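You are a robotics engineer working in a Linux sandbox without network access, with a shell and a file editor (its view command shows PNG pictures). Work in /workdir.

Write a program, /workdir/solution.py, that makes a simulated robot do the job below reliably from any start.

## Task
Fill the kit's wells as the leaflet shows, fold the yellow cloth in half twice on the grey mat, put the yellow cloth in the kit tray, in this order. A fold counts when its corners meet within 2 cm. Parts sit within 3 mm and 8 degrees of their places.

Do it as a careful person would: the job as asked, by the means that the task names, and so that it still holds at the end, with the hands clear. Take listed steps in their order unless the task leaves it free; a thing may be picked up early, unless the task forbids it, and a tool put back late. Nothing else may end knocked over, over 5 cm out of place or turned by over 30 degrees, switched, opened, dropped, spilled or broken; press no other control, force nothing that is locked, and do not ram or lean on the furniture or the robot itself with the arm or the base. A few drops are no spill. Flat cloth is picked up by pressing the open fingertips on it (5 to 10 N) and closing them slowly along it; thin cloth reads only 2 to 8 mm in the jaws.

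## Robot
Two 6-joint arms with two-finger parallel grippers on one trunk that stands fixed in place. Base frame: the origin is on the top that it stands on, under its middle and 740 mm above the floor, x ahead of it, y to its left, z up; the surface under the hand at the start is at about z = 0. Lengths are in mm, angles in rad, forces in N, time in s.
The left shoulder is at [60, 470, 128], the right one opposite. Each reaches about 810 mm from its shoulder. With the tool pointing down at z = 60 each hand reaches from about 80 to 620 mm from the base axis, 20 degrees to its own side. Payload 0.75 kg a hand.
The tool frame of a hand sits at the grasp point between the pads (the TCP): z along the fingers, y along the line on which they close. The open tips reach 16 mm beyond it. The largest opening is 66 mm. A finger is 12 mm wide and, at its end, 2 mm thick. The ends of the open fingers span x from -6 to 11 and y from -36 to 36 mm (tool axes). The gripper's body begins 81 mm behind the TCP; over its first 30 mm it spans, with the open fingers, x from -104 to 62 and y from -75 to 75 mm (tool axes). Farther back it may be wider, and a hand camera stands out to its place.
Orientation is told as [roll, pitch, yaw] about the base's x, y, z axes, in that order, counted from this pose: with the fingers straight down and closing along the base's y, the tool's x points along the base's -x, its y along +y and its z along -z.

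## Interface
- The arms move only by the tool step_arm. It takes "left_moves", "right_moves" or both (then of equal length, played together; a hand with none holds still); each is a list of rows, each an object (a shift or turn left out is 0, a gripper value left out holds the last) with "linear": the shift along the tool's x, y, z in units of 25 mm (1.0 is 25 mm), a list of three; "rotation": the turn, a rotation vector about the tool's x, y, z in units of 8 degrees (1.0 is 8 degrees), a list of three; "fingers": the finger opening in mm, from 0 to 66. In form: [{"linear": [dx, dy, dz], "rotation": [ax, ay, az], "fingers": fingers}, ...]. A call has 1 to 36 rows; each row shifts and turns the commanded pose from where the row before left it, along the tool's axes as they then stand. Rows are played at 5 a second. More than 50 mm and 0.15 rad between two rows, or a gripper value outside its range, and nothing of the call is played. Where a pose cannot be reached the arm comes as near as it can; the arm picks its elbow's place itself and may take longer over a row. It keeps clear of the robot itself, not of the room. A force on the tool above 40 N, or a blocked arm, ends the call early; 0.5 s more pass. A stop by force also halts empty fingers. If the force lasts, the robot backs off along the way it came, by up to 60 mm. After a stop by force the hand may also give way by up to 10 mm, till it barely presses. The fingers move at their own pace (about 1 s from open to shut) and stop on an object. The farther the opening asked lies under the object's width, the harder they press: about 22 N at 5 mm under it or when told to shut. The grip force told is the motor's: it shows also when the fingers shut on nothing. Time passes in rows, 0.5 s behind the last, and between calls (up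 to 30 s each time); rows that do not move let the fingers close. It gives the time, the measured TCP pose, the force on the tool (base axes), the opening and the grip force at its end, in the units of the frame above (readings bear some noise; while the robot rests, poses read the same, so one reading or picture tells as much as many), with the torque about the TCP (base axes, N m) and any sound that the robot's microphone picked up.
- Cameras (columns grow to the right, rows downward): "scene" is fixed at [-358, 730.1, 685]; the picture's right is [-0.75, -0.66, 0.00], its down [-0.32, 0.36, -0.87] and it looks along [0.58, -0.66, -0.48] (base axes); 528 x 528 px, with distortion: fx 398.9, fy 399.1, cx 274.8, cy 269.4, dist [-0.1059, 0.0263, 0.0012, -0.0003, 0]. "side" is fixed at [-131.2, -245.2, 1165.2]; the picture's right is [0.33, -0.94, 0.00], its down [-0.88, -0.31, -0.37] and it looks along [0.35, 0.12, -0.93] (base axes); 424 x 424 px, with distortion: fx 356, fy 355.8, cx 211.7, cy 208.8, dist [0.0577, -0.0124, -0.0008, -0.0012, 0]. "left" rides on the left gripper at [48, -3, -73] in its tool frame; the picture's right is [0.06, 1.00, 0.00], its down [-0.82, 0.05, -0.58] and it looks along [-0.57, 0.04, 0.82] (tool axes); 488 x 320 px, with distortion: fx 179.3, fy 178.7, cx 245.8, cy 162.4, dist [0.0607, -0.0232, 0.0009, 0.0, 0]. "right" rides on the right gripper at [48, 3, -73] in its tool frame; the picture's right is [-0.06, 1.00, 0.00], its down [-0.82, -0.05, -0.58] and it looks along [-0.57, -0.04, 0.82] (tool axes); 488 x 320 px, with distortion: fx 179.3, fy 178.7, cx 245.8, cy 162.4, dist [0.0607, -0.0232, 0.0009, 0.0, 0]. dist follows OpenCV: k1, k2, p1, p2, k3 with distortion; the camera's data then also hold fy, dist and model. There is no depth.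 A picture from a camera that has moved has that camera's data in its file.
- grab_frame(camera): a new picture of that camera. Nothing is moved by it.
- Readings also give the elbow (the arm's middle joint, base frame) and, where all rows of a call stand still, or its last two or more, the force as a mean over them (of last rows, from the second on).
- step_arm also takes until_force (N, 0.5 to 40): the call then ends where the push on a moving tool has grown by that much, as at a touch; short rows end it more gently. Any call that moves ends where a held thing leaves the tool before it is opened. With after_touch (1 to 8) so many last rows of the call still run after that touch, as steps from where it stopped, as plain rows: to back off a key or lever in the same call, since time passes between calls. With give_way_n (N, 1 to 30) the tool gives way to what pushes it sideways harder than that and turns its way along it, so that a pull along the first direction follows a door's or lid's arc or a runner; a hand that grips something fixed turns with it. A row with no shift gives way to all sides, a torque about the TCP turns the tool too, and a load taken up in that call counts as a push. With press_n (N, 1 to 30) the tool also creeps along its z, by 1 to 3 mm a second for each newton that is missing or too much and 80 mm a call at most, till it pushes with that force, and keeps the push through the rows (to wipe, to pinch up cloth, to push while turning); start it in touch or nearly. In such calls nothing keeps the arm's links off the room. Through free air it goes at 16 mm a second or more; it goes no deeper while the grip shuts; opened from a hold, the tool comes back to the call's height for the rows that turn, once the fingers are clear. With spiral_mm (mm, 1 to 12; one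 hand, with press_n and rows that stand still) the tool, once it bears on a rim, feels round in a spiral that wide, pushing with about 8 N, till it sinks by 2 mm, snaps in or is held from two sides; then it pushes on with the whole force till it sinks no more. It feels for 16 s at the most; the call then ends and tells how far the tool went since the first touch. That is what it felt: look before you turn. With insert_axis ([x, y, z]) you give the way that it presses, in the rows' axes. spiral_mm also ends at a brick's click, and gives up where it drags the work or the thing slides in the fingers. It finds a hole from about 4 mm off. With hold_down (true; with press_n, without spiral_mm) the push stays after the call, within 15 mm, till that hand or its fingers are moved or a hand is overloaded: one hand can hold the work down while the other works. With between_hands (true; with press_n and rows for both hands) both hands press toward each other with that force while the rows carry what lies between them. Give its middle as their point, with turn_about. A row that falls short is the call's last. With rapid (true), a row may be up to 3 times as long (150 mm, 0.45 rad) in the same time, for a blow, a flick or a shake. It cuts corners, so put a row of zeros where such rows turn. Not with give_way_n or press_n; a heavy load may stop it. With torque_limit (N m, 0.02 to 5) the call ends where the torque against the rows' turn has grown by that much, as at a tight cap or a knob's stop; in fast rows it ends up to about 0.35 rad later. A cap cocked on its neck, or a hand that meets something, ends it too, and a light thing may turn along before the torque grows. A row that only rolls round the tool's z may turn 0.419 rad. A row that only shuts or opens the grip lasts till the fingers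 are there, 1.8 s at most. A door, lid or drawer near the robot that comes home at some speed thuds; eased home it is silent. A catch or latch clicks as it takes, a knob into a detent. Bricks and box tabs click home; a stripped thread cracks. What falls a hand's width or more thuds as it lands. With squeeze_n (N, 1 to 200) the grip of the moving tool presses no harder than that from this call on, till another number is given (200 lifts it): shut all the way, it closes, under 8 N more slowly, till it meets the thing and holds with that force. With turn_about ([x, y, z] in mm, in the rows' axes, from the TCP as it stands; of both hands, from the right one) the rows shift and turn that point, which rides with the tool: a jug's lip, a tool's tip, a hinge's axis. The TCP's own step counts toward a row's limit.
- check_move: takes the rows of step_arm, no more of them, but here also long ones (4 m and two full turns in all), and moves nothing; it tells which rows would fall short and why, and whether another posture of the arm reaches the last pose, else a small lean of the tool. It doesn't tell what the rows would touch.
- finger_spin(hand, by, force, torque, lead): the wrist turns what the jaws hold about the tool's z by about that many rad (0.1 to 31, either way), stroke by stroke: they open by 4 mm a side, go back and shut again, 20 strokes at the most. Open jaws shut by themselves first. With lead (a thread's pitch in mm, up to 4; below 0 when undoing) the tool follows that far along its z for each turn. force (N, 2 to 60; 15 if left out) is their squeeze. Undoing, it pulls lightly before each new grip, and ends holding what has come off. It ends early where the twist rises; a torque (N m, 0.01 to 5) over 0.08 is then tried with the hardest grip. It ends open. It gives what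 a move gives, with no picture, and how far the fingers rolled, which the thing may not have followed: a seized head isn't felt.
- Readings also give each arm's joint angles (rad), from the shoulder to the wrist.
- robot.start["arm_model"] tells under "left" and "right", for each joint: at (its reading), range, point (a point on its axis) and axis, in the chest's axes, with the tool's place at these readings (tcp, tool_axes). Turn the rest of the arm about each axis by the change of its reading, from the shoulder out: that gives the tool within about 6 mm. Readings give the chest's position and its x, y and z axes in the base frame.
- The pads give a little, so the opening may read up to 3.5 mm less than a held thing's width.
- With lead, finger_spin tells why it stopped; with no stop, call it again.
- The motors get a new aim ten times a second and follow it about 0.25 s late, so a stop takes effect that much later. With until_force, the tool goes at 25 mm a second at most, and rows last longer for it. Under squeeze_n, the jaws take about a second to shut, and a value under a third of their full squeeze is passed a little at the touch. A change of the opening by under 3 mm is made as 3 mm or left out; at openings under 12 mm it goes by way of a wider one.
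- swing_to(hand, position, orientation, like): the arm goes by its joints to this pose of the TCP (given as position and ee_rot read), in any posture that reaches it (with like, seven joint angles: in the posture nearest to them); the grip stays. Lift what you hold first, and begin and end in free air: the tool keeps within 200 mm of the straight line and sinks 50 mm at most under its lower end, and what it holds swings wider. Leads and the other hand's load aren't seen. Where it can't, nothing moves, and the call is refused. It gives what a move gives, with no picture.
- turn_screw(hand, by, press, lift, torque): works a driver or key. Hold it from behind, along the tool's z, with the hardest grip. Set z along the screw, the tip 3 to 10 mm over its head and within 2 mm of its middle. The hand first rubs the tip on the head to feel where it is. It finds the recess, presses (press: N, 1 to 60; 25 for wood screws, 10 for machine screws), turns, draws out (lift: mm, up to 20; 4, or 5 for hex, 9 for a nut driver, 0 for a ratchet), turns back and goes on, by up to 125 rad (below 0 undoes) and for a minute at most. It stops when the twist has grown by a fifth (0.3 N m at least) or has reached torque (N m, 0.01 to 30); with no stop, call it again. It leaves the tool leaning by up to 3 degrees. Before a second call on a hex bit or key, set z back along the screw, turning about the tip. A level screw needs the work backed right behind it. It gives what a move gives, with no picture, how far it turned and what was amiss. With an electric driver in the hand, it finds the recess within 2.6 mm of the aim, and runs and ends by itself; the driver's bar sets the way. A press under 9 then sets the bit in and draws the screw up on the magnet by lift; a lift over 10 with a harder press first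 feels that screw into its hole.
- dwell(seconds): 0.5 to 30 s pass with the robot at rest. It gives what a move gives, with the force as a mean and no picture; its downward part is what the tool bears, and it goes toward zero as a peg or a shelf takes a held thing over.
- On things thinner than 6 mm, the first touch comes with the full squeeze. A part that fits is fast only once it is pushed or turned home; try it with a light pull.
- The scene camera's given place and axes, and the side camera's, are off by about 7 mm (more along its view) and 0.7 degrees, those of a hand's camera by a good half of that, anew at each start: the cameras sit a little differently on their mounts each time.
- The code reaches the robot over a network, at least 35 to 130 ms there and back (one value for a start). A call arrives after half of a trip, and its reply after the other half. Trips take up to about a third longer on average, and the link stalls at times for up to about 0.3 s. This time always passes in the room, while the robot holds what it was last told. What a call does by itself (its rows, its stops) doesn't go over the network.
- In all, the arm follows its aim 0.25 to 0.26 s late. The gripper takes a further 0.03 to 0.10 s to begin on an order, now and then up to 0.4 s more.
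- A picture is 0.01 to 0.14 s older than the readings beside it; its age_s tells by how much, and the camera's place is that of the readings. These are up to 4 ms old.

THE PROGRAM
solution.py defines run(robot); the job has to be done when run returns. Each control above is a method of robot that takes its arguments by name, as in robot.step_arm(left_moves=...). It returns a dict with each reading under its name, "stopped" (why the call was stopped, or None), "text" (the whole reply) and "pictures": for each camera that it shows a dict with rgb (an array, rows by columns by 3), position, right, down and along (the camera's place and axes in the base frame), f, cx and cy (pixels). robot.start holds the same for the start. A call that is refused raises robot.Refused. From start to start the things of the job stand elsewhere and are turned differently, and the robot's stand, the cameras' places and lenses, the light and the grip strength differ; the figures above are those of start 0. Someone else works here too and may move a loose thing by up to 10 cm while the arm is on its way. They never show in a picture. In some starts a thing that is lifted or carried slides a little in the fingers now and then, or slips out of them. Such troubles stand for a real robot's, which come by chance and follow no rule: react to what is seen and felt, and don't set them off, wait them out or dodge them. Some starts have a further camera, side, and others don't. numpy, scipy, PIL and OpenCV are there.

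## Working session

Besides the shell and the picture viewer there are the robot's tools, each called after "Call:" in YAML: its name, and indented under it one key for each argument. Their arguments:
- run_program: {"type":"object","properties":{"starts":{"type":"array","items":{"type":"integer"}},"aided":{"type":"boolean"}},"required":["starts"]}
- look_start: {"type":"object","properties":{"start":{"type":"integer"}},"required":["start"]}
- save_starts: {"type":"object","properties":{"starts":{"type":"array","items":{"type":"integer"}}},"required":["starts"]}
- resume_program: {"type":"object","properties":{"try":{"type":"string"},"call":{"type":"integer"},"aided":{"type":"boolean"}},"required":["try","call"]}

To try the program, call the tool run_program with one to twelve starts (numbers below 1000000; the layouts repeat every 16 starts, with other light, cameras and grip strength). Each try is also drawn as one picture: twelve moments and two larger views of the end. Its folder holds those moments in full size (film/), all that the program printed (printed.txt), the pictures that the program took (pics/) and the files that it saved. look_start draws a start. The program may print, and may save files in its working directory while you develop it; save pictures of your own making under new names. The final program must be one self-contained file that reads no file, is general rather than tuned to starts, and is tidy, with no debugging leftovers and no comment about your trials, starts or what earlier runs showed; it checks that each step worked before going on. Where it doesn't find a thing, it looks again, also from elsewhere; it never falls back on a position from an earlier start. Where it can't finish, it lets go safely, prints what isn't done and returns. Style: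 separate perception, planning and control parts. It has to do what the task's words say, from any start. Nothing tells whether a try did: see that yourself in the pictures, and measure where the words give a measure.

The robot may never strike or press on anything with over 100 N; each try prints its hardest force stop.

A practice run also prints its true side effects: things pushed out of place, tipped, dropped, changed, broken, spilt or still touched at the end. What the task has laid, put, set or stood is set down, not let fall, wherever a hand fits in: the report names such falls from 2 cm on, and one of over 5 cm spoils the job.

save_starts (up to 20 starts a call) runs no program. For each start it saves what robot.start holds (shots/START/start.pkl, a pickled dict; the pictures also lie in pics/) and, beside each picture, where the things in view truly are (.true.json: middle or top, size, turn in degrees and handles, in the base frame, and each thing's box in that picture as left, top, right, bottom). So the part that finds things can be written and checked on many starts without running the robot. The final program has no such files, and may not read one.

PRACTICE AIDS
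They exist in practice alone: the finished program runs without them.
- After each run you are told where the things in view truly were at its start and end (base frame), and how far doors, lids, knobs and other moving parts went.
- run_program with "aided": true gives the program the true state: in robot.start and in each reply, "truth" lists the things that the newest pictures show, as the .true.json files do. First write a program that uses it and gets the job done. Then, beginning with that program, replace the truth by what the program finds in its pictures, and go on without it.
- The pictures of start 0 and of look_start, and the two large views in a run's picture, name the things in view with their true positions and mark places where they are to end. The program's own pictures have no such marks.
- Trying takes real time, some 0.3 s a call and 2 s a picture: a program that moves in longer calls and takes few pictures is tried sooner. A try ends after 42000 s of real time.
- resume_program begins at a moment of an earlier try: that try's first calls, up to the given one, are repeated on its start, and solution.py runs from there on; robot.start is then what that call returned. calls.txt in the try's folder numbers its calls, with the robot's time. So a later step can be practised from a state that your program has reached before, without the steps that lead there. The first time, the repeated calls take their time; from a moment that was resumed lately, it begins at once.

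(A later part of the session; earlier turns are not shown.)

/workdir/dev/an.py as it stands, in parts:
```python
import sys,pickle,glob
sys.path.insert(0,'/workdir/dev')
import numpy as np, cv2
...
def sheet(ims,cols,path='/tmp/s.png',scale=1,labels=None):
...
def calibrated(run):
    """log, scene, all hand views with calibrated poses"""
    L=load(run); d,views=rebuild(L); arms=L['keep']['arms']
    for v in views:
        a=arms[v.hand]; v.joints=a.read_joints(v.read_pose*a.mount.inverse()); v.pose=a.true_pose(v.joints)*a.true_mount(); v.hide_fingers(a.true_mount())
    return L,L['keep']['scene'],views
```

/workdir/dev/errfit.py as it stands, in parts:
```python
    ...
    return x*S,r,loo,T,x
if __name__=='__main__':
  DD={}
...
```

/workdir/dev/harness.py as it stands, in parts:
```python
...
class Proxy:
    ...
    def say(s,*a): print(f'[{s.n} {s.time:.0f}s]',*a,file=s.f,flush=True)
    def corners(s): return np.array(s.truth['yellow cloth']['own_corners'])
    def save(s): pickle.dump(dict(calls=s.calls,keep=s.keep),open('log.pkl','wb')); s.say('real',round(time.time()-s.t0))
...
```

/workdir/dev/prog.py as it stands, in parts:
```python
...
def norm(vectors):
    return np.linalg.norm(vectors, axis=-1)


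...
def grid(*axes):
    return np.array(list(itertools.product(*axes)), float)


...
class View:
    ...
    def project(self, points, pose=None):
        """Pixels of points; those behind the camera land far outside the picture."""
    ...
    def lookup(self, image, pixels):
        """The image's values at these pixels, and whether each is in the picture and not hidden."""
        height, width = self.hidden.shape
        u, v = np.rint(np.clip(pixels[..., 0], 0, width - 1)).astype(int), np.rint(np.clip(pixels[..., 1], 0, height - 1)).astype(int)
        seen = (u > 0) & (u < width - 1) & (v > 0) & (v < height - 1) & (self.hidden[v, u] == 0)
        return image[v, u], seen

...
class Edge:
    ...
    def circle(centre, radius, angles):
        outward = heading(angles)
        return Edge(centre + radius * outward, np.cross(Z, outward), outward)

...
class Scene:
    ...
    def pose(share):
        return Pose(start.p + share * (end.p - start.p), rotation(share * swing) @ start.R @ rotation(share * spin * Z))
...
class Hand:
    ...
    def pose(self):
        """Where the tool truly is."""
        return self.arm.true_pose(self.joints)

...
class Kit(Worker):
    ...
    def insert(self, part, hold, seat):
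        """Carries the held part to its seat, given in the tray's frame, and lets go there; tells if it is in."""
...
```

Call:
run_program:
  starts: [16,17,18,19,20,21,22,23,24]
  aided: true

```text
start 16: the program ran to its end; ended at 543 s after 355 calls; force stops 0; side effects: none; picture: runs/013_start16/film.png
truly, at the start (base frame, mm): swab tube middle [387.0, -113.0, 42.0], turned -172.0 degrees; air blower middle [360.0, -43.0, 49.0], turned 151.0 degrees; dust brush middle [282.0, -16.0, 35.0], turned 162.0 degrees; spray bottle middle [383.0, -176.0, 51.0], turned 110.0 degrees; putty jar middle [234.0, -447.0, 23.0], turned 171.0 degrees; yellow cloth middle [123.0, 81.0, 19.0], its own corners [[64.0, 159.0, 2.0], [108.0, 85.0, 1.0], [104.0, -70.0, 18.0], [218.0, 158.0, 1.0]], 34% lying open; grey mat top [272.0, -70.0, 0.0], turned -90.0 degrees; kit tray top [93.0, -220.0, 4.0], turned -90.0 degrees; leaflet middle [526.0, -70.0, 133.0], turned -90.0 degrees; kit tray middle [125.0, -220.0, 15.0], turned -90.0 degrees
truly, at the end (base frame, mm): swab tube middle [225.0, -277.0, 46.0], turned -156.0 degrees; air blower middle [225.0, -230.0, 53.0], turned 152.0 degrees; dust brush middle [226.0, -320.0, 39.0], turned 133.0 degrees; spray bottle middle [226.0, -121.0, 55.0], turned 126.0 degrees; putty jar middle [226.0, -173.0, 27.0], turned -130.0 degrees; yellow cloth middle [198.0, 247.0, 12.0], its own corners [[209.0, 233.0, 21.0], [297.0, 271.0, 2.0], [107.0, 278.0, 1.0], [171.0, 123.0, 5.0]], 37% lying open; grey mat top [272.0, -70.0, 0.0], turned -90.0 degrees; kit tray top [93.0, -220.0, 4.0], turned -90.0 degrees; kit tray middle [125.0, -220.0, 15.0], turned -90.0 degrees; leaflet middle [526.0, -70.0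, 133.0], turned -90.0 degrees

start 17: the program ran to its end; ended at 417 s after 272 calls; force stops 1, the hardest at 48 N; side effects: none; picture: runs/013_start17/film.png
truly, at the start (base frame, mm): swab tube middle [222.0, -388.0, 42.0], turned 154.0 degrees; air blower middle [341.0, -320.0, 49.0], turned 7.0 degrees; dust brush middle [396.0, -107.0, 35.0], turned -61.0 degrees; spray bottle middle [253.0, -461.0, 51.0], turned 87.0 degrees; putty jar middle [422.0, -440.0, 23.0], turned -50.0 degrees; yellow cloth middle [159.0, 97.0, 20.0], its own corners [[88.0, 152.0, 15.0], [149.0, 95.0, 1.0], [111.0, 55.0, 19.0], [198.0, 194.0, 2.0]], 26% lying open; grey mat top [272.0, -70.0, 0.0], turned -90.0 degrees; kit tray top [93.0, -220.0, 4.0], turned -90.0 degrees; kit tray middle [125.0, -220.0, 15.0], turned -90.0 degrees; scrap tray middle [237.0, 685.0, 12.0], turned -90.0 degrees; leaflet middle [436.0, 860.0, 133.0], turned -90.0 degrees; leaflet middle [526.0, -70.0, 133.0], turned -90.0 degrees
truly, at the end (base frame, mm): swab tube middle [226.0, -278.0, 46.0], turned -176.0 degrees; air blower middle [225.0, -229.0, 53.0], turned 37.0 degrees; dust brush middle [225.0, -320.0, 39.0], turned -16.0 degrees; spray bottle middle [226.0, -122.0, 55.0], turned 147.0 degrees; putty jar middle [225.0, -175.0, 27.0], turned 10.0 degrees; yellow cloth middle [316.0, 265.0, 13.0], its own corners [[290.0, 263.0, 31.0], [265.0, 320.0, 5.0], [184.0, 152.0, 8.0], [409.0, 294.0, 14.0]], 32% lying open; grey mat top [272.0, -70.0, 0.0], turned -90.0 degrees; kit tray top [93.0, -220.0, 4.0], turned -90.0 degrees; kit tray middle [125.0, -220.0, 15.0], turned -90.0 degrees; leaflet middle [526.0, -70.0, 133.0], turned -90.0 degrees

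start 18: the program ran to its end; ended at 455 s after 291 calls; force stops 0; side effects: none; picture: runs/013_start18/film.png
truly, at the start (base frame, mm): swab tube middle [318.0, -190.0, 42.0], turned 9.0 degrees; air blower middle [322.0, -406.0, 49.0], turned 173.0 degrees; dust brush middle [314.0, -60.0, 35.0], turned -148.0 degrees; spray bottle middle [508.0, -360.0, 51.0], turned 13.0 degrees; putty jar middle [343.0, -321.0, 23.0], turned -48.0 degrees; yellow cloth middle [225.0, 87.0, 22.0], its own corners [[141.0, 137.0, 5.0], [207.0, 84.0, 1.0], [187.0, 32.0, 9.0], [271.0, 189.0, 1.0]], 26% lying open; grey mat top [272.0, -70.0, 0.0], turned -90.0 degrees; kit tray top [93.0, -220.0, 4.0], turned -90.0 degrees; scrap tray middle [237.0, 685.0, 12.0], turned -90.0 degrees; kit tray middle [125.0, -220.0, 15.0], turned -90.0 degrees; leaflet middle [436.0, 860.0, 133.0], turned -90.0 degrees; new charging board middle [107.0, 700.0, 15.0], turned -90.0 degrees; parts board middle [107.0, 700.0, 7.0], turned -90.0 degrees
truly, at the end (base frame, mm): swab tube middle [225.0, -279.0, 46.0], turned 9.0 degrees; air blower middle [225.0, -230.0, 53.0], turned -144.0 degrees; dust brush middle [225.0, -319.0, 39.0], turned -172.0 degrees; spray bottle middle [226.0, -121.0, 55.0], turned 56.0 degrees; putty jar middle [225.0, -175.0, 27.0], turned -18.0 degrees; yellow cloth middle [362.0, 286.0, 18.0], its own corners [[347.0, 327.0, 2.0], [260.0, 284.0, 5.0], [230.0, 291.0, 1.0], [420.0, 250.0, 32.0]], 24% lying open; grey mat top [272.0, -70.0, 0.0], turned -90.0 degrees; kit tray top [93.0, -220.0, 4.0], turned -90.0 degrees; kit tray middle [125.0, -220.0, 15.0], turned -90.0 degrees; leaflet middle [497.0, 33.0, 133.0], turned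 -92.0 degrees

start 19: the program ran to its end; ended at 388 s after 258 calls; force stops 0; side effects: none; picture: runs/013_start19/film.png
truly, at the start (base frame, mm): swab tube middle [306.0, 11.0, 42.0], turned -102.0 degrees; air blower middle [336.0, -263.0, 49.0], turned 91.0 degrees; dust brush middle [398.0, -360.0, 35.0], turned -177.0 degrees; spray bottle middle [311.0, -344.0, 51.0], turned -143.0 degrees; putty jar middle [416.0, -433.0, 23.0], turned -75.0 degrees; yellow cloth middle [233.0, 100.0, 22.0], its own corners [[152.0, 150.0, 5.0], [220.0, 94.0, 1.0], [197.0, 60.0, 22.0], [280.0, 206.0, 1.0]], 24% lying open; grey mat top [272.0, -70.0, 0.0], turned -90.0 degrees; kit tray top [93.0, -220.0, 4.0], turned -90.0 degrees; scrap tray middle [237.0, 685.0, 12.0], turned -90.0 degrees; kit tray middle [125.0, -220.0, 15.0], turned -90.0 degrees; leaflet middle [436.0, 860.0, 133.0], turned -90.0 degrees; leaflet middle [527.0, -95.0, 133.0], turned -91.0 degrees
truly, at the end (base frame, mm): swab tube middle [226.0, -278.0, 46.0], turned -117.0 degrees; air blower middle [226.0, -230.0, 53.0], turned 106.0 degrees; dust brush middle [225.0, -320.0, 39.0], turned -162.0 degrees; spray bottle middle [225.0, -122.0, 55.0], turned -98.0 degrees; putty jar middle [225.0, -175.0, 27.0], turned -15.0 degrees; yellow cloth middle [56.0, 278.0, 16.0], its own corners [[76.0, 320.0, 3.0], [108.0, 368.0, 7.0], [52.0, 236.0, 18.0], [-15.0, 249.0, 10.0]], 23% lying open; grey mat top [272.0, -70.0, 0.0], turned -90.0 degrees; kit tray top [93.0, -220.0, 4.0], turned -90.0 degrees; kit tray middle [125.0, -220.0, 15.0], turned -90.0 degrees; leaflet middle [527.0, -95.0, 133.0], turned -91.0 degrees

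start 20: the program ran to its end; ended at 457 s after 300 calls; force stops 1, the hardest at 46 N; side effects: none; picture: runs/013_start20/film.png
truly, at the start (base frame, mm): swab tube middle [264.0, -8.0, 42.0], turned 162.0 degrees; air blower middle [323.0, -110.0, 49.0], turned -92.0 degrees; dust brush middle [325.0, -4.0, 35.0], turned -9.0 degrees; spray bottle middle [334.0, -186.0, 51.0], turned 121.0 degrees; putty jar middle [325.0, -302.0, 23.0], turned 23.0 degrees; yellow cloth middle [151.0, 102.0, 20.0], its own corners [[68.0, 150.0, 6.0], [132.0, 86.0, 1.0], [170.0, -30.0, 27.0], [228.0, 200.0, 1.0]], 31% lying open; grey mat top [272.0, -70.0, 0.0], turned -90.0 degrees; kit tray top [93.0, -220.0, 4.0], turned -90.0 degrees; leaflet middle [500.0, -136.0, 133.0], turned -92.0 degrees; kit tray middle [125.0, -220.0, 15.0], turned -90.0 degrees
truly, at the end (base frame, mm): swab tube middle [226.0, -277.0, 46.0], turned 148.0 degrees; air blower middle [227.0, -228.0, 53.0], turned -92.0 degrees; dust brush middle [226.0, -320.0, 39.0], turned -39.0 degrees; spray bottle middle [225.0, -123.0, 55.0], turned 136.0 degrees; putty jar middle [226.0, -175.0, 27.0], turned 53.0 degrees; yellow cloth middle [147.0, 73.0, 10.0], its own corners [[142.0, 80.0, 4.0], [112.0, 123.0, 23.0], [104.0, -4.0, 1.0], [66.0, 15.0, 5.0]], 27% lying open; grey mat top [272.0, -70.0, 0.0], turned -90.0 degrees; kit tray top [93.0, -220.0, 4.0], turned -90.0 degrees; kit tray middle [125.0, -220.0, 15.0], turned -90.0 degrees; leaflet middle [500.0, -136.0, 133.0], turned -92.0 degrees

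start 21: the program ran to its end; ended at 538 s after 347 calls; force stops 0; side effects: none; picture: runs/013_start21/film.png
truly, at the start (base frame, mm): swab tube middle [354.0, -346.0, 42.0], turned 5.0 degrees; air blower middle [310.0, -440.0, 49.0], turned -113.0 degrees; dust brush middle [347.0, -68.0, 35.0], turned -154.0 degrees; spray bottle middle [374.0, -245.0, 51.0], turned -150.0 degrees; putty jar middle [298.0, -242.0, 23.0], turned -179.0 degrees; yellow cloth middle [220.0, 62.0, 23.0], its own corners [[167.0, 145.0, 7.0], [204.0, 58.0, 1.0], [152.0, 38.0, 1.0], [315.0, 104.0, 1.0]], 23% lying open; grey mat top [272.0, -70.0, 0.0], turned -90.0 degrees; kit tray top [93.0, -220.0, 4.0], turned -90.0 degrees; scrap tray middle [237.0, 685.0, 12.0], turned -90.0 degrees; leaflet middle [436.0, 860.0, 133.0], turned -90.0 degrees; new charging board middle [107.0, 700.0, 15.0], turned -90.0 degrees; kit tray middle [125.0, -220.0, 15.0], turned -90.0 degrees; parts board middle [107.0, 700.0, 7.0], turned -90.0 degrees; leaflet middle [524.0, -128.0, 133.0], turned -93.0 degrees
truly, at the end (base frame, mm): swab tube middle [225.0, -278.0, 46.0], turned 34.0 degrees; air blower middle [225.0, -228.0, 53.0], turned -67.0 degrees; dust brush middle [225.0, -320.0, 39.0], turned -171.0 degrees; spray bottle middle [226.0, -122.0, 55.0], turned -120.0 degrees; putty jar middle [225.0, -175.0, 27.0], turned 121.0 degrees; yellow cloth middle [187.0, 184.0, 10.0], its own corners [[145.0, 305.0, 4.0], [159.0, 323.0, 9.0], [163.0, 201.0, 7.0], [182.0, 184.0, 19.0]], 35% lying open; grey mat top [272.0, -70.0, 0.0], turned -90.0 degrees; kit tray top [93.0, -220.0, 4.0], turned -90.0 degrees; kit tray middle [125.0, -220.0, 15.0],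 turned -90.0 degrees; leaflet middle [524.0, -128.0, 133.0], turned -93.0 degrees

start 22: the program ran to its end; ended at 119 s after 83 calls; force stops 0; side effects: kit spray is still touched; picture: runs/013_start22/film.png
truly, at the start (base frame, mm): swab tube middle [247.0, -26.0, 42.0], turned 55.0 degrees; air blower middle [333.0, -232.0, 49.0], turned -8.0 degrees; dust brush middle [361.0, -5.0, 35.0], turned 151.0 degrees; spray bottle middle [268.0, -422.0, 51.0], turned -173.0 degrees; putty jar middle [376.0, -393.0, 23.0], turned -88.0 degrees; yellow cloth middle [208.0, 52.0, 21.0], its own corners [[151.0, 126.0, 6.0], [201.0, 50.0, 1.0], [159.0, 36.0, 39.0], [279.0, 141.0, 1.0]], 26% lying open; grey mat top [272.0, -70.0, 0.0], turned -90.0 degrees; kit tray top [93.0, -220.0, 4.0], turned -90.0 degrees; scrap tray middle [237.0, 685.0, 12.0], turned -90.0 degrees; kit tray middle [125.0, -220.0, 15.0], turned -90.0 degrees; leaflet middle [436.0, 860.0, 133.0], turned -90.0 degrees; new charging board middle [107.0, 700.0, 15.0], turned -90.0 degrees; parts board middle [107.0, 700.0, 7.0], turned -90.0 degrees; leaflet middle [526.0, -70.0, 133.0], turned -90.0 degrees
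truly, at the end (base frame, mm): swab tube middle [203.0, -264.0, 46.0], turned 47.0 degrees; air blower middle [197.0, -216.0, 53.0], turned 14.0 degrees; dust brush middle [207.0, -304.0, 39.0], turned 141.0 degrees; spray bottle middle [235.0, -123.0, 73.0], turned -129.0 degrees; putty jar middle [376.0, -393.0, 23.0], turned -88.0 degrees; yellow cloth middle [208.0, 52.0, 21.0], its own corners [[151.0, 126.0, 6.0], [201.0, 50.0, 1.0], [159.0, 36.0, 39.0], [279.0, 141.0, 1.0]], 26% lying open; grey mat top [272.0, -70.0, 0.0], turned -90.0 degrees; kit tray top [65.0, -220.0, 4.0], turned -84.0 degrees; kit tray middle [97.0, -217.0, 15.0], turned -84.0 degrees; leaflet middle [526.0, -70.0, 133.0], turned -90.0 degrees; scrap tray middle [237.0, 685.0, 12.0], turned -90.0 degrees; new charging board middle [107.0, 700.0, 15.0], turned -90.0 degrees; parts board middle [107.0, 700.0, 7.0], turned -90.0 degrees
prog.Unfinished: no tray

start 23: the program ran to its end; ended at 492 s after 317 calls; force stops 2, the hardest at 42 N; side effects: none; picture: runs/013_start23/film.png
truly, at the start (base frame, mm): swab tube middle [296.0, -68.0, 42.0], turned -47.0 degrees; air blower middle [362.0, -46.0, 49.0], turned -31.0 degrees; dust brush middle [352.0, -259.0, 35.0], turned -70.0 degrees; spray bottle middle [447.0, -370.0, 51.0], turned 78.0 degrees; putty jar middle [334.0, -174.0, 23.0], turned 36.0 degrees; yellow cloth middle [201.0, 108.0, 19.0], its own corners [[154.0, 202.0, 27.0], [191.0, 116.0, 1.0], [152.0, 33.0, 15.0], [283.0, 182.0, 1.0]], 31% lying open; grey mat top [272.0, -70.0, 0.0], turned -90.0 degrees; kit tray top [93.0, -220.0, 4.0], turned -90.0 degrees; scrap tray middle [237.0, 685.0, 12.0], turned -90.0 degrees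; kit tray middle [125.0, -220.0, 15.0], turned -90.0 degrees; leaflet middle [526.0, -93.0, 133.0], turned -90.0 degrees; leaflet middle [436.0, 860.0, 133.0], turned -90.0 degrees; new charging board middle [107.0, 700.0, 15.0], turned -90.0 degrees
truly, at the end (base frame, mm): swab tube middle [225.0, -279.0, 46.0], turned -62.0 degrees; air blower middle [225.0, -231.0, 53.0], turned -30.0 degrees; dust brush middle [224.0, -320.0, 39.0], turned -69.0 degrees; spray bottle middle [226.0, -120.0, 55.0], turned 124.0 degrees; putty jar middle [226.0, -175.0, 27.0], turned 51.0 degrees; yellow cloth middle [256.0, 50.0, 13.0], its own corners [[266.0, 138.0, 6.0], [209.0, 100.0, 1.0], [285.0, 0.0, 7.0], [313.0, -56.0, 1.0]], 25% lying open; grey mat top [272.0, -70.0, 0.0], turned -90.0 degrees; kit tray top [93.0, -220.0, 4.0], turned -90.0 degrees; kit tray middle [125.0, -220.0, 15.0], turned -90.0 degrees; leaflet middle [526.0, -93.0, 133.0], turned -90.0 degrees

start 24: the program ran to its end; ended at 424 s after 289 calls; force stops 0; side effects: none; picture: runs/013_start24/film.png
truly, at the start (base frame, mm): swab tube middle [286.0, -36.0, 42.0], turned 13.0 degrees; air blower middle [366.0, -389.0, 49.0], turned -4.0 degrees; dust brush middle [224.0, -36.0, 35.0], turned 114.0 degrees; spray bottle middle [278.0, -337.0, 51.0], turned 106.0 degrees; putty jar middle [311.0, -190.0, 23.0], turned 74.0 degrees; yellow cloth middle [176.0, 66.0, 20.0], its own corners [[96.0, 117.0, 1.0], [166.0, 70.0, 1.0], [130.0, 17.0, 16.0], [233.0, 173.0, 1.0]], 26% lying open; grey mat top [222.0, -70.0, 0.0], turned -90.0 degrees; kit tray top [43.0, -220.0, 4.0], turned -90.0 degrees; scrap tray middle [187.0, 685.0, 12.0], turned -90.0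 degrees; kit tray middle [75.0, -220.0, 15.0], turned -90.0 degrees; leaflet middle [386.0, 860.0, 133.0], turned -90.0 degrees; leaflet middle [476.0, -70.0, 133.0], turned -90.0 degrees
truly, at the end (base frame, mm): swab tube middle [176.0, -278.0, 46.0], turned 13.0 degrees; air blower middle [175.0, -230.0, 53.0], turned 42.0 degrees; dust brush middle [175.0, -320.0, 39.0], turned 99.0 degrees; spray bottle middle [175.0, -122.0, 55.0], turned 151.0 degrees; putty jar middle [175.0, -175.0, 27.0], turned 90.0 degrees; yellow cloth middle [237.0, 69.0, 10.0], its own corners [[247.0, 123.0, 5.0], [268.0, 144.0, 2.0], [83.0, 150.0, 1.0], [272.0, -59.0, 1.0]], 38% lying open; grey mat top [222.0, -70.0, 0.0], turned -90.0 degrees; kit tray top [43.0, -220.0, 4.0], turned -90.0 degrees; kit tray middle [75.0, -220.0, 15.0], turned -90.0 degrees; leaflet middle [476.0, -70.0, 133.0], turned -90.0 degrees
```

```bash
cd /workdir; for s in 16 17 19 20; do echo == $s; sed -n '/square/,$p' runs/013_start$s/log.txt | grep -v 'pressed\|release ' | cut -d' ' -f2- | cut -c1-135 | sed 's/  */ /g'; done
```

```text
== 16
170s] square [210. 175. 0.] 10
190s] LOOK heap [[60, 159, 2], [105, 85, 1], [102, -70, 18], [214, 159, 1]] 0.34 63.0
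190s] plan hang {'left': -19}
202s] pinched [204.6 130.5 2.2] [0.9 7.3 8.7] 2.3
211s] hanging [[282, 378, 162], [169, 369, 25], [185, 344, 135], [207, 357, 410]]
248s] LOOK first [[300, 195, 1], [168, 303, 1], [176, 134, 1], [293, -54, 1]] 0.39 40.0
248s] plan spread {'right': -16, 'left': -6}
260s] pinched [285.2 -33.7 1.9] [-2.6 -7.4 8.7] 2.1
270s] pinched [282.2 192.1 3.7] [ 6.9 -4.2 9.1] 5.1
277s] hanging [[58, 293, 236], [36, 353, 147], [44, 78, 63], [85, 25, 303]]
312s] LOOK spread [[300, 339, 1], [219, 346, 1], [114, 93, 1], [383, 75, 1]] 0.69 29.0
312s] plan spread {'right': -20, 'left': -6}
325s] pinched [366. 91.1 4. ] [-1.8 -6.9 8.5] 2.3
334s] pinched [281.9 326.5 3.9] [5. 0.8 7.6] 1.8
340s] hanging [[64, 274, 194], [-8, 341, 172], [59, 84, 56], [82, 26, 297]]
374s] LOOK spread [[266, 325, 1], [174, 380, 1], [117, 95, 1], [370, 65, 1]] 0.66 28.0
374s] plan spread {'right': -19, 'left': -6}
387s] pinched [354.6 78.8 3.3] [-1.5 -6.1 8.3] 4.8
397s] pinched [261.6 304.2 3.7] [-1.3 6.6 8.1] 5.3
404s] hanging [[40, 271, 291], [43, 331, 229], [40, 136, 94], [81, 21, 295]]
438s] LOOK spread [[294, 323, 1], [239, 366, 2], [133, 152, 1], [366, 68, 1]] 0.58 36.0
438s] plan fold1 {'right': -20, 'left': -5}
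451s] pinched [358.3 87.7 4.5] [ -3.4 -10.2 8.5] 3.5
460s] pinched [290.2 301.3 5.7] [-0.1 5. 7.7] 5.5
500s] LOOK fold1 [[258, 312, 13], [293, 358, 3], [104, 278, 1], [160, 140, 14]] 0.43 49.0
500s] FOLD1 [array([ 31.2, -145.2, 13. ]), array([-42.2, -39.5, 10. ])]
500s] plan fold2 {'left': -1}
509s] pinched [304.8 266. 2.1] [ 6.3 0.9 10.2] 2.8
541s] LOOK fold2 [[205, 233, 21], [292, 272, 2], [102, 278, 1], [167, 123, 5]] 0.37 43.0
541s] FOLD2 [[ 13.9 4.5 13.8]
[107.1 27.3 -5.2]
[-79.1 65.9 -6.2]
[-41.9 -97.6 -2.2]]
541s] plan tray {'right': -3057}
543s] TRAY [[ 85.2 453.1 21. ]
[173.3 490.8 2. ]
[-16.6 498.5 1. ]
[ 46.9 343.2 5. ]] 43.0
543s] real 1769
== 17
158s] square [210. 175. 0.] 10
177s] LOOK heap [[90, 152, 15], [151, 95, 1], [113, 55, 19], [201, 194, 2]] 0.26 57.0
177s] plan roll {'left': -9}
185s] STOP stopped in row 5 (left hand): the force on the tool passed its limit at 48 N (the readings are from after the stop); the com
191s] pinched [208.1 164.5 2.4] [-1.3 8.3 8.7] 1.5
231s] LOOK first [[210, 184, 24], [136, 103, 2], [195, 83, 10], [291, -50, 11]] 0.24 51.0
231s] plan spread {'right': -18, 'left': -6}
246s] pinched [297.5 -27. 5. ] [ -5.3 -10.2 9. ] 1.8
256s] pinched [206. 95.8 5. ] [-0.1 -6.4 9.2] 3.6
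264s] hanging [[72, 271, 215], [18, 314, 155], [30, 143, 85], [79, 37, 308]]
302s] LOOK spread [[253, 324, 1], [198, 355, 10], [190, 143, 4], [401, 312, 19]] 0.42 42.0
302s] plan spread {'right': -2046, 'left': -6}
324s] LOOK spread [[253, 324, 1], [198, 355, 10], [190, 143, 4], [401, 312, 19]] 0.42 42.0
324s] plan spread {'right': -2046, 'left': -6}
347s] LOOK spread [[253, 324, 1], [198, 355, 10], [190, 143, 4], [401, 312, 19]] 0.42 42.0
347s] plan fold1 {'right': -4078, 'left': -5}
371s] LOOK fold1 [[253, 324, 1], [198, 355, 10], [190, 143, 4], [401, 312, 19]] 0.42 42.0
371s] FOLD1 [array([237.2, 130.7, 15. ]), array([ 49.7, -39.5, -9. ])]
371s] plan fold2 {'left': -2}
381s] pinched [298.8 356.5 3.1] [-4.9 6.6 9.1] 3.6
414s] LOOK fold2 [[293, 262, 31], [268, 319, 5], [186, 152, 8], [412, 292, 14]] 0.32 53.0
414s] FOLD2 [[ 4. 5.1 16.5]
[ -10.4 65.7 -9.5]
[-120.2 -85.1 -6.5]
[ 126.6 14.3 -0.5]]
414s] plan tray {'right': -4065}
416s] TRAY [[165.4 483.3 31. ]
[140.5 540.3 5. ]
[ 59.4 372.4 8. ]
[284.5 514.2 14. ]] 53.0
416s] real 1092
== 19
143s] square [240. 160. 0.] 0
164s] LOOK heap [[152, 146, 5], [220, 90, 1], [197, 56, 22], [280, 202, 1]] 0.24 63.0
164s] plan hang {'left': -19}
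172s] pinched [279.4 181. 2.9] [-2. 7.5 7.9] 1.7
182s] hanging [[194, 285, 164], [246, 419, 25], [150, 386, 138], [202, 358, 407]]
217s] LOOK first [[227, 109, 1], [274, 330, 9], [137, 73, 1], [279, -62, 1]] 0.61 37.0
217s] plan spread {'right': -21, 'left': -6}
232s] pinched [278.6 -39.5 3.1] [-4.4 -9.2 9.7] 2.0
243s] pinched [240.3 88.3 4.3] [-5.3 7.7 8.1] 2.4
250s] STOP stopped in row 23 (right hand): the held thing left the tool; the commanded pose is now the measured one
252s] hanging [[153, 255, 54], [116, 335, 73], [99, 252, 165], [48, 283, 139]]
252s] lost
273s] LOOK spread [[141, 294, 5], [98, 364, 6], [99, 245, 6], [63, 273, 1]] 0.22 92.0
273s] plan spread {'right': -2049, 'left': -15}
295s] LOOK spread [[141, 294, 5], [98, 364, 6], [99, 245, 6], [63, 273, 1]] 0.22 92.0
295s] plan spread {'right': -2049, 'left': -15}
317s] LOOK spread [[141, 294, 5], [98, 364, 6], [99, 245, 6], [63, 273, 1]] 0.22 92.0
317s] plan fold1 {'right': -7132, 'left': -9}
338s] LOOK fold1 [[141, 294, 5], [98, 364, 6], [99, 245, 6], [63, 273, 1]] 0.22 92.0
338s] FOLD1 [array([ 1.6, -119. , 0. ]), array([-78.1, -20.8, -4. ])]
338s] plan fold2 {'left': -15}
351s] pinched [ 30.8 292.7 8.6] [-1.5 -7.5 8.5] 6.8
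386s] LOOK fold2 [[77, 317, 3], [109, 365, 7], [52, 233, 18], [-15, 246, 10]] 0.23 56.0
386s] FOLD2 [[ 20.8 26.7 -6.5]
[ 53. 74.6 -2.5]
[ -3.4 -57.2 8.5]
[-70.4 -44. 0.5]]
386s] plan tray {'right': -4070}
388s] TRAY [[ -46.4 541.2 3. ]
[ -14.2 589.1 7. ]
[ -70.7 457.3 18. ]
[-137.7 470.6 10. ]] 56.0
388s] real 1168
== 20
145s] square [230. 175. 0.] 0
164s] LOOK heap [[69, 149, 6], [133, 85, 1], [172, -31, 27], [229, 200, 1]] 0.31 57.0
164s] plan roll {'left': -6}
169s] STOP stopped in row 5 (left hand): the force on the tool passed its limit at 46 N (the readings are from after the stop); the com
175s] pinched [221.3 175. 2.2] [-0.8 8.1 8.9] 1.9
215s] LOOK first [[228, 191, 1], [151, 91, 3], [329, 18, 1], [299, -62, 6]] 0.33 49.0
215s] plan spread {'right': -19, 'left': -7}
231s] pinched [301.7 -38.4 2.2] [-3.6 -9. 8.7] 1.9
240s] pinched [224.2 166.1 2.2] [-3. 8.2 7.5] 1.9
247s] hanging [[77, 302, 300], [59, 266, 10], [33, 144, 58], [82, 46, 311]]
256s] STOP stopped in row 3 (left hand): the held thing left the tool; the commanded pose is now the measured one
284s] LOOK spread [[383, 287, 5], [94, 271, 11], [141, 142, 6], [374, 29, 20]] 0.77 31.0
284s] plan spread {'right': -22, 'left': -6}
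297s] pinched [366. 52.2 4.1] [-3.8 -9.5 7.7] 2.2
307s] pinched [368.1 272.4 2.1] [6. 0.2 8.6] 1.9
314s] hanging [[75, 299, 311], [32, 318, 38], [13, 52, 42], [80, 55, 314]]
349s] LOOK spread [[376, 329, 7], [85, 308, 11], [112, 13, 1], [394, 57, 1]] 0.98 13.0
349s] plan fold1 {'right': -24, 'left': -4}
362s] pinched [376.9 74.9 4.3] [-2. -7.3 8.5] 1.9
371s] pinched [361.7 313.1 2. ] [5.1 0.7 7.8] 1.9
411s] LOOK fold1 [[73, 304, 8], [99, 313, 9], [98, 17, 1], [64, 33, 12]] 0.49 29.0
411s] FOLD1 [array([-34. , 15.9, 11. ]), array([-26. , -9.1, -1. ])]
411s] plan fold2 {'left': -3}
420s] pinched [155.5 282.4 5. ] [-1.9 5.9 4.4] 7.0
454s] LOOK fold2 [[143, 79, 4], [113, 122, 23], [105, -5, 1], [67, 14, 5]] 0.27 43.0
454s] FOLD2 [[ 35.9 26.6 -4.2]
[ 5.8 69.5 14.8]
[ -1.9 -57.5 -7.2]
[-39.9 -38.6 -3.2]]
454s] plan tray {'right': -1021}
457s] TRAY [[ 17.3 300.8 4. ]
[-12.6 343.9 23. ]
[-20.8 216.9 1. ]
[-58.8 235.9 5. ]] 43.0
457s] real 1379
```

```bash
cd /workdir && cat > dev/show.py <<'EOF'
import sys; sys.path.insert(0,'/workdir/dev')
from an import *
XS=np.arange(520,-60,-1.5); YS=np.arange(460,-140,-1.5)
def ortho(views,z=1):
    G=grid(XS,YS,[z]); acc=np.zeros((len(G),3)); W=np.zeros(len(G))
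    for v in views:
        px=v.project(G); c,seen=v.lookup(v.rgb,px); d=G-v.pose.p
        w=seen*(abs(d[:,2])/norm(d)**2*400)**12; acc+=c*w[:,None]; W+=w
    return (acc/np.maximum(W,1e-30)[:,None]).reshape(len(XS),len(YS),3).astype(np.uint8).copy()
def opx(p): p=np.atleast_2d(p); return np.c_[(YS[0]-p[:,1])/1.5,(XS[0]-p[:,0])/1.5]
def mark(im,C):
    for k,p in enumerate(opx(C)):
        cv2.circle(im,tuple(p.astype(int)),6,(255,0,0),1); cv2.putText(im,f'{k}:{C[k][2]:.0f}',tuple(p.astype(int)+7),0,0.4,(200,0,0),1)
def looks(run):
    L,sc,vs=calibrated(run); off=L['keep']['off']
    for tag,a,b in L['keep'].get('looks',[]):
        yield tag,[v for v in vs if a<=v.index<b],off(np.array(L['calls'][b-1]['truth']['yellow cloth']['own_corners'])),sc
if __name__=='__main__':
    ims=[];lab=[]
    for run in sys.argv[3:]:
        for tag,vs,C,sc in looks(run):
            if tag in sys.argv[1].split(','):
                im=ortho(vs[-1:]+vs[-2:-1]+vs[:-2]); mark(im,C); ims.append(im); lab.append(run[9:]+' '+tag)
    sheet(ims,int(sys.argv[2]),labels=lab)
EOF
python3 dev/show.py drag,first 4 013_start{16,17,18,19,20,21,23,24}
```

```text
(no output)
```

View /tmp/s.png

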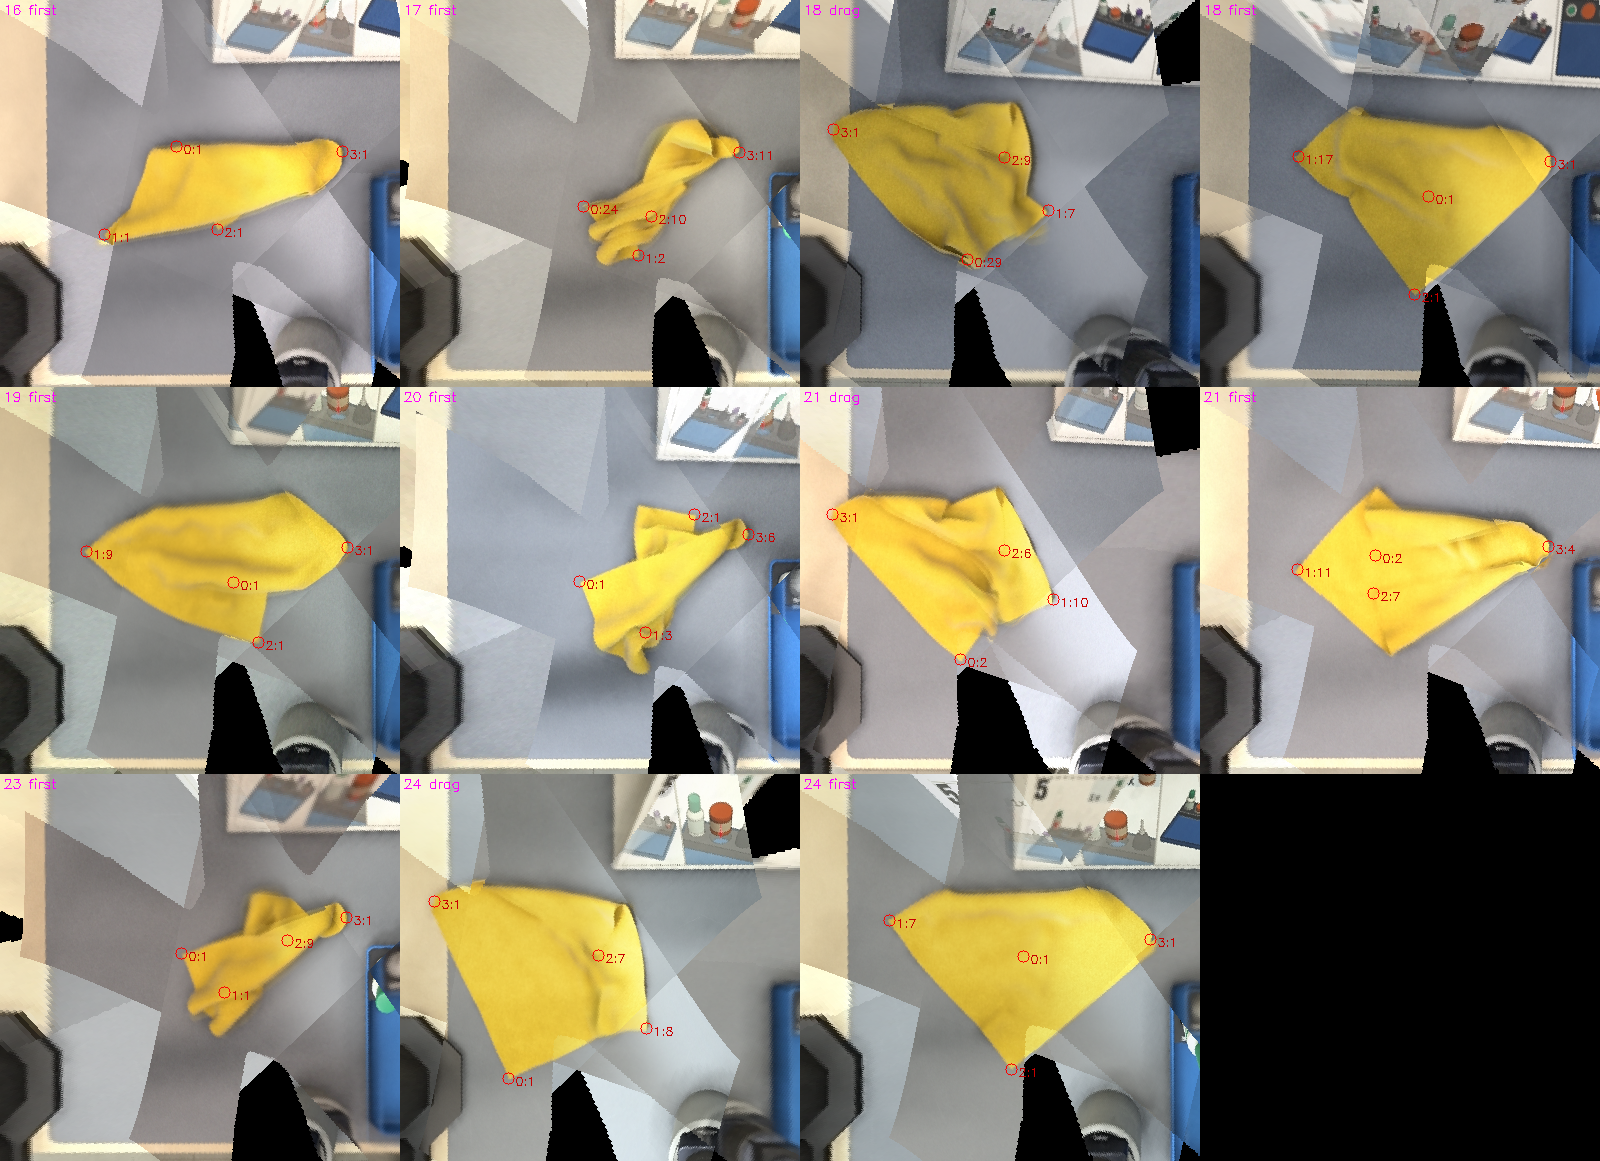

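```bash
cd /workdir && python3 dev/show.py spread,fold1,fold2 5 013_start{20,21,23,24}; for s in 18 21 23 24; do echo == $s; sed -n '/square/,$p' runs/013_start$s/log.txt | grep  'hanging\|STOP\|FOLD1\|pinched\|missed\|lost' | cut -d' ' -f2- | cut -c1-115 | sed 's/  */ /g'; done
```

```text
== 18
185s] pinched [272.2 163. 2.3] [-1.6 7.2 8.8] 1.8
227s] pinched [318.4 388.1 2. ] [4.2 2.8 7.4] 2.0
236s] hanging [[263, 309, 165], [195, 383, 35], [180, 381, 145], [201, 361, 413]]
290s] pinched [279.6 -42.3 4.1] [-4. -9.6 9. ] 2.2
299s] pinched [224. 134.2 3.2] [ 1.9 -8.4 8.3] 3.1
307s] hanging [[78, 292, 281], [103, 272, 133], [28, 231, 188], [64, 61, 298]]
413s] FOLD1 [array([183.8, -15.5, 38. ]), array([78.7, 50.9, -3. ])]
424s] pinched [380.2 327.4 2. ] [-7.4 5.8 10.8] 0.0
425s] missed left
== 21
186s] pinched [303.9 83.8 4.3] [-3.4 7.9 8.8] 2.5
230s] pinched [327.5 391.5 4.3] [-3.7 4.6 7.8] 2.0
240s] hanging [[170, 389, 169], [243, 338, 31], [209, 430, 160], [205, 360, 411]]
289s] pinched [278.7 -38.4 2.6] [ -5.2 -10.9 9. ] 2.2
300s] pinched [251.5 203.6 4.1] [ 6.4 -4.1 8.7] 0.0
300s] missed left
340s] pinched [281.9 -28.4 1.3] [-2.6 -9.4 7.2] 2.5
350s] pinched [232.9 209.2 4.1] [ 5.5 -4.2 8.8] 0.0
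350s] missed left
392s] pinched [288. -2.9 1.3] [ -4.2 -10.7 7.4] 2.2
402s] pinched [211.6 213.4 4.2] [ 6.1 -3.7 9.3] 0.5
403s] STOP stopped in row 1 (left hand): the held thing left the tool; the commanded pose is now the measured one
403s] missed left
447s] pinched [292.9 -17. 1.4] [ -3.1 -10. 8.8] 2.2
456s] pinched [211.4 191.6 4.2] [-1.6 7.1 8.7] 1.5
502s] FOLD1 [array([ 18.9, -17.1, 12. ]), array([-13.1, -17. , -4. ])]
511s] pinched [228.1 295.6 4.3] [-1.3 5.4 7.8] 0.0
512s] missed left
== 23
189s] pinched [278.6 165.6 1.9] [-2.4 6.9 8.8] 1.7
243s] pinched [301.4 -37.3 2.5] [-2.7 -8.7 8.6] 2.7
253s] pinched [244.9 164. 2. ] [-2.4 8.2 9.9] 0.0
254s] missed left
294s] pinched [294.7 -27.6 3.5] [-2.9 -9.2 8.5] 3.1
305s] pinched [288.9 76. 55.5] [-1.5 1.8 5.9] 0.0
306s] missed left
350s] pinched [301.3 -26. 3. ] [-4.2 -9. 7.5] 2.0
360s] pinched [298.4 78.3 40.3] [ 1.9 -0.4 4.4] 0.0
361s] missed left
402s] pinched [317.5 -18.5 4. ] [ -3.6 -10.5 8.3] 4.4
408s] STOP stopped in row 2 (left hand): the force on the tool passed its limit at 40 N (the readings are from afte
415s] pinched [285.7 49.2 24.6] [ 7.2 -4.9 8.5] 1.4
418s] STOP stopped in row 7 (left hand): the arm was blocked (hand on the other arm); the commanded pose is now the
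449s] FOLD1 [array([ 63.5, -147.8, 0. ]), array([ 74.3, -91.7, 5. ])]
452s] STOP stopped in row 12 (left hand): the force on the tool passed its limit at 42 N (the readings are from aft
462s] pinched [282.5 123.2 2. ] [-6.4 5.9 8.2] 0.0
463s] missed left
== 24
173s] pinched [231. 151.2 2.5] [-2.6 8. 10.1] 2.0
213s] pinched [315.1 389.8 2.7] [7. 1.2 7.1] 2.0
222s] hanging [[187, 283, 179], [250, 412, 31], [164, 404, 143], [196, 361, 411]]
335s] pinched [267.8 -42.3 1.9] [ -3.9 -10.1 9.3] 2.0
346s] pinched [233.4 131. 3.6] [ 6.5 -6.2 8.2] 0.0
346s] missed left
373s] FOLD1 [array([ 200.5, -207.5, 0. ]), array([ -67.5, -200.2, -6. ])]
385s] pinched [321.8 174.2 3.1] [-1.8 7.1 6.8] 3.5
```

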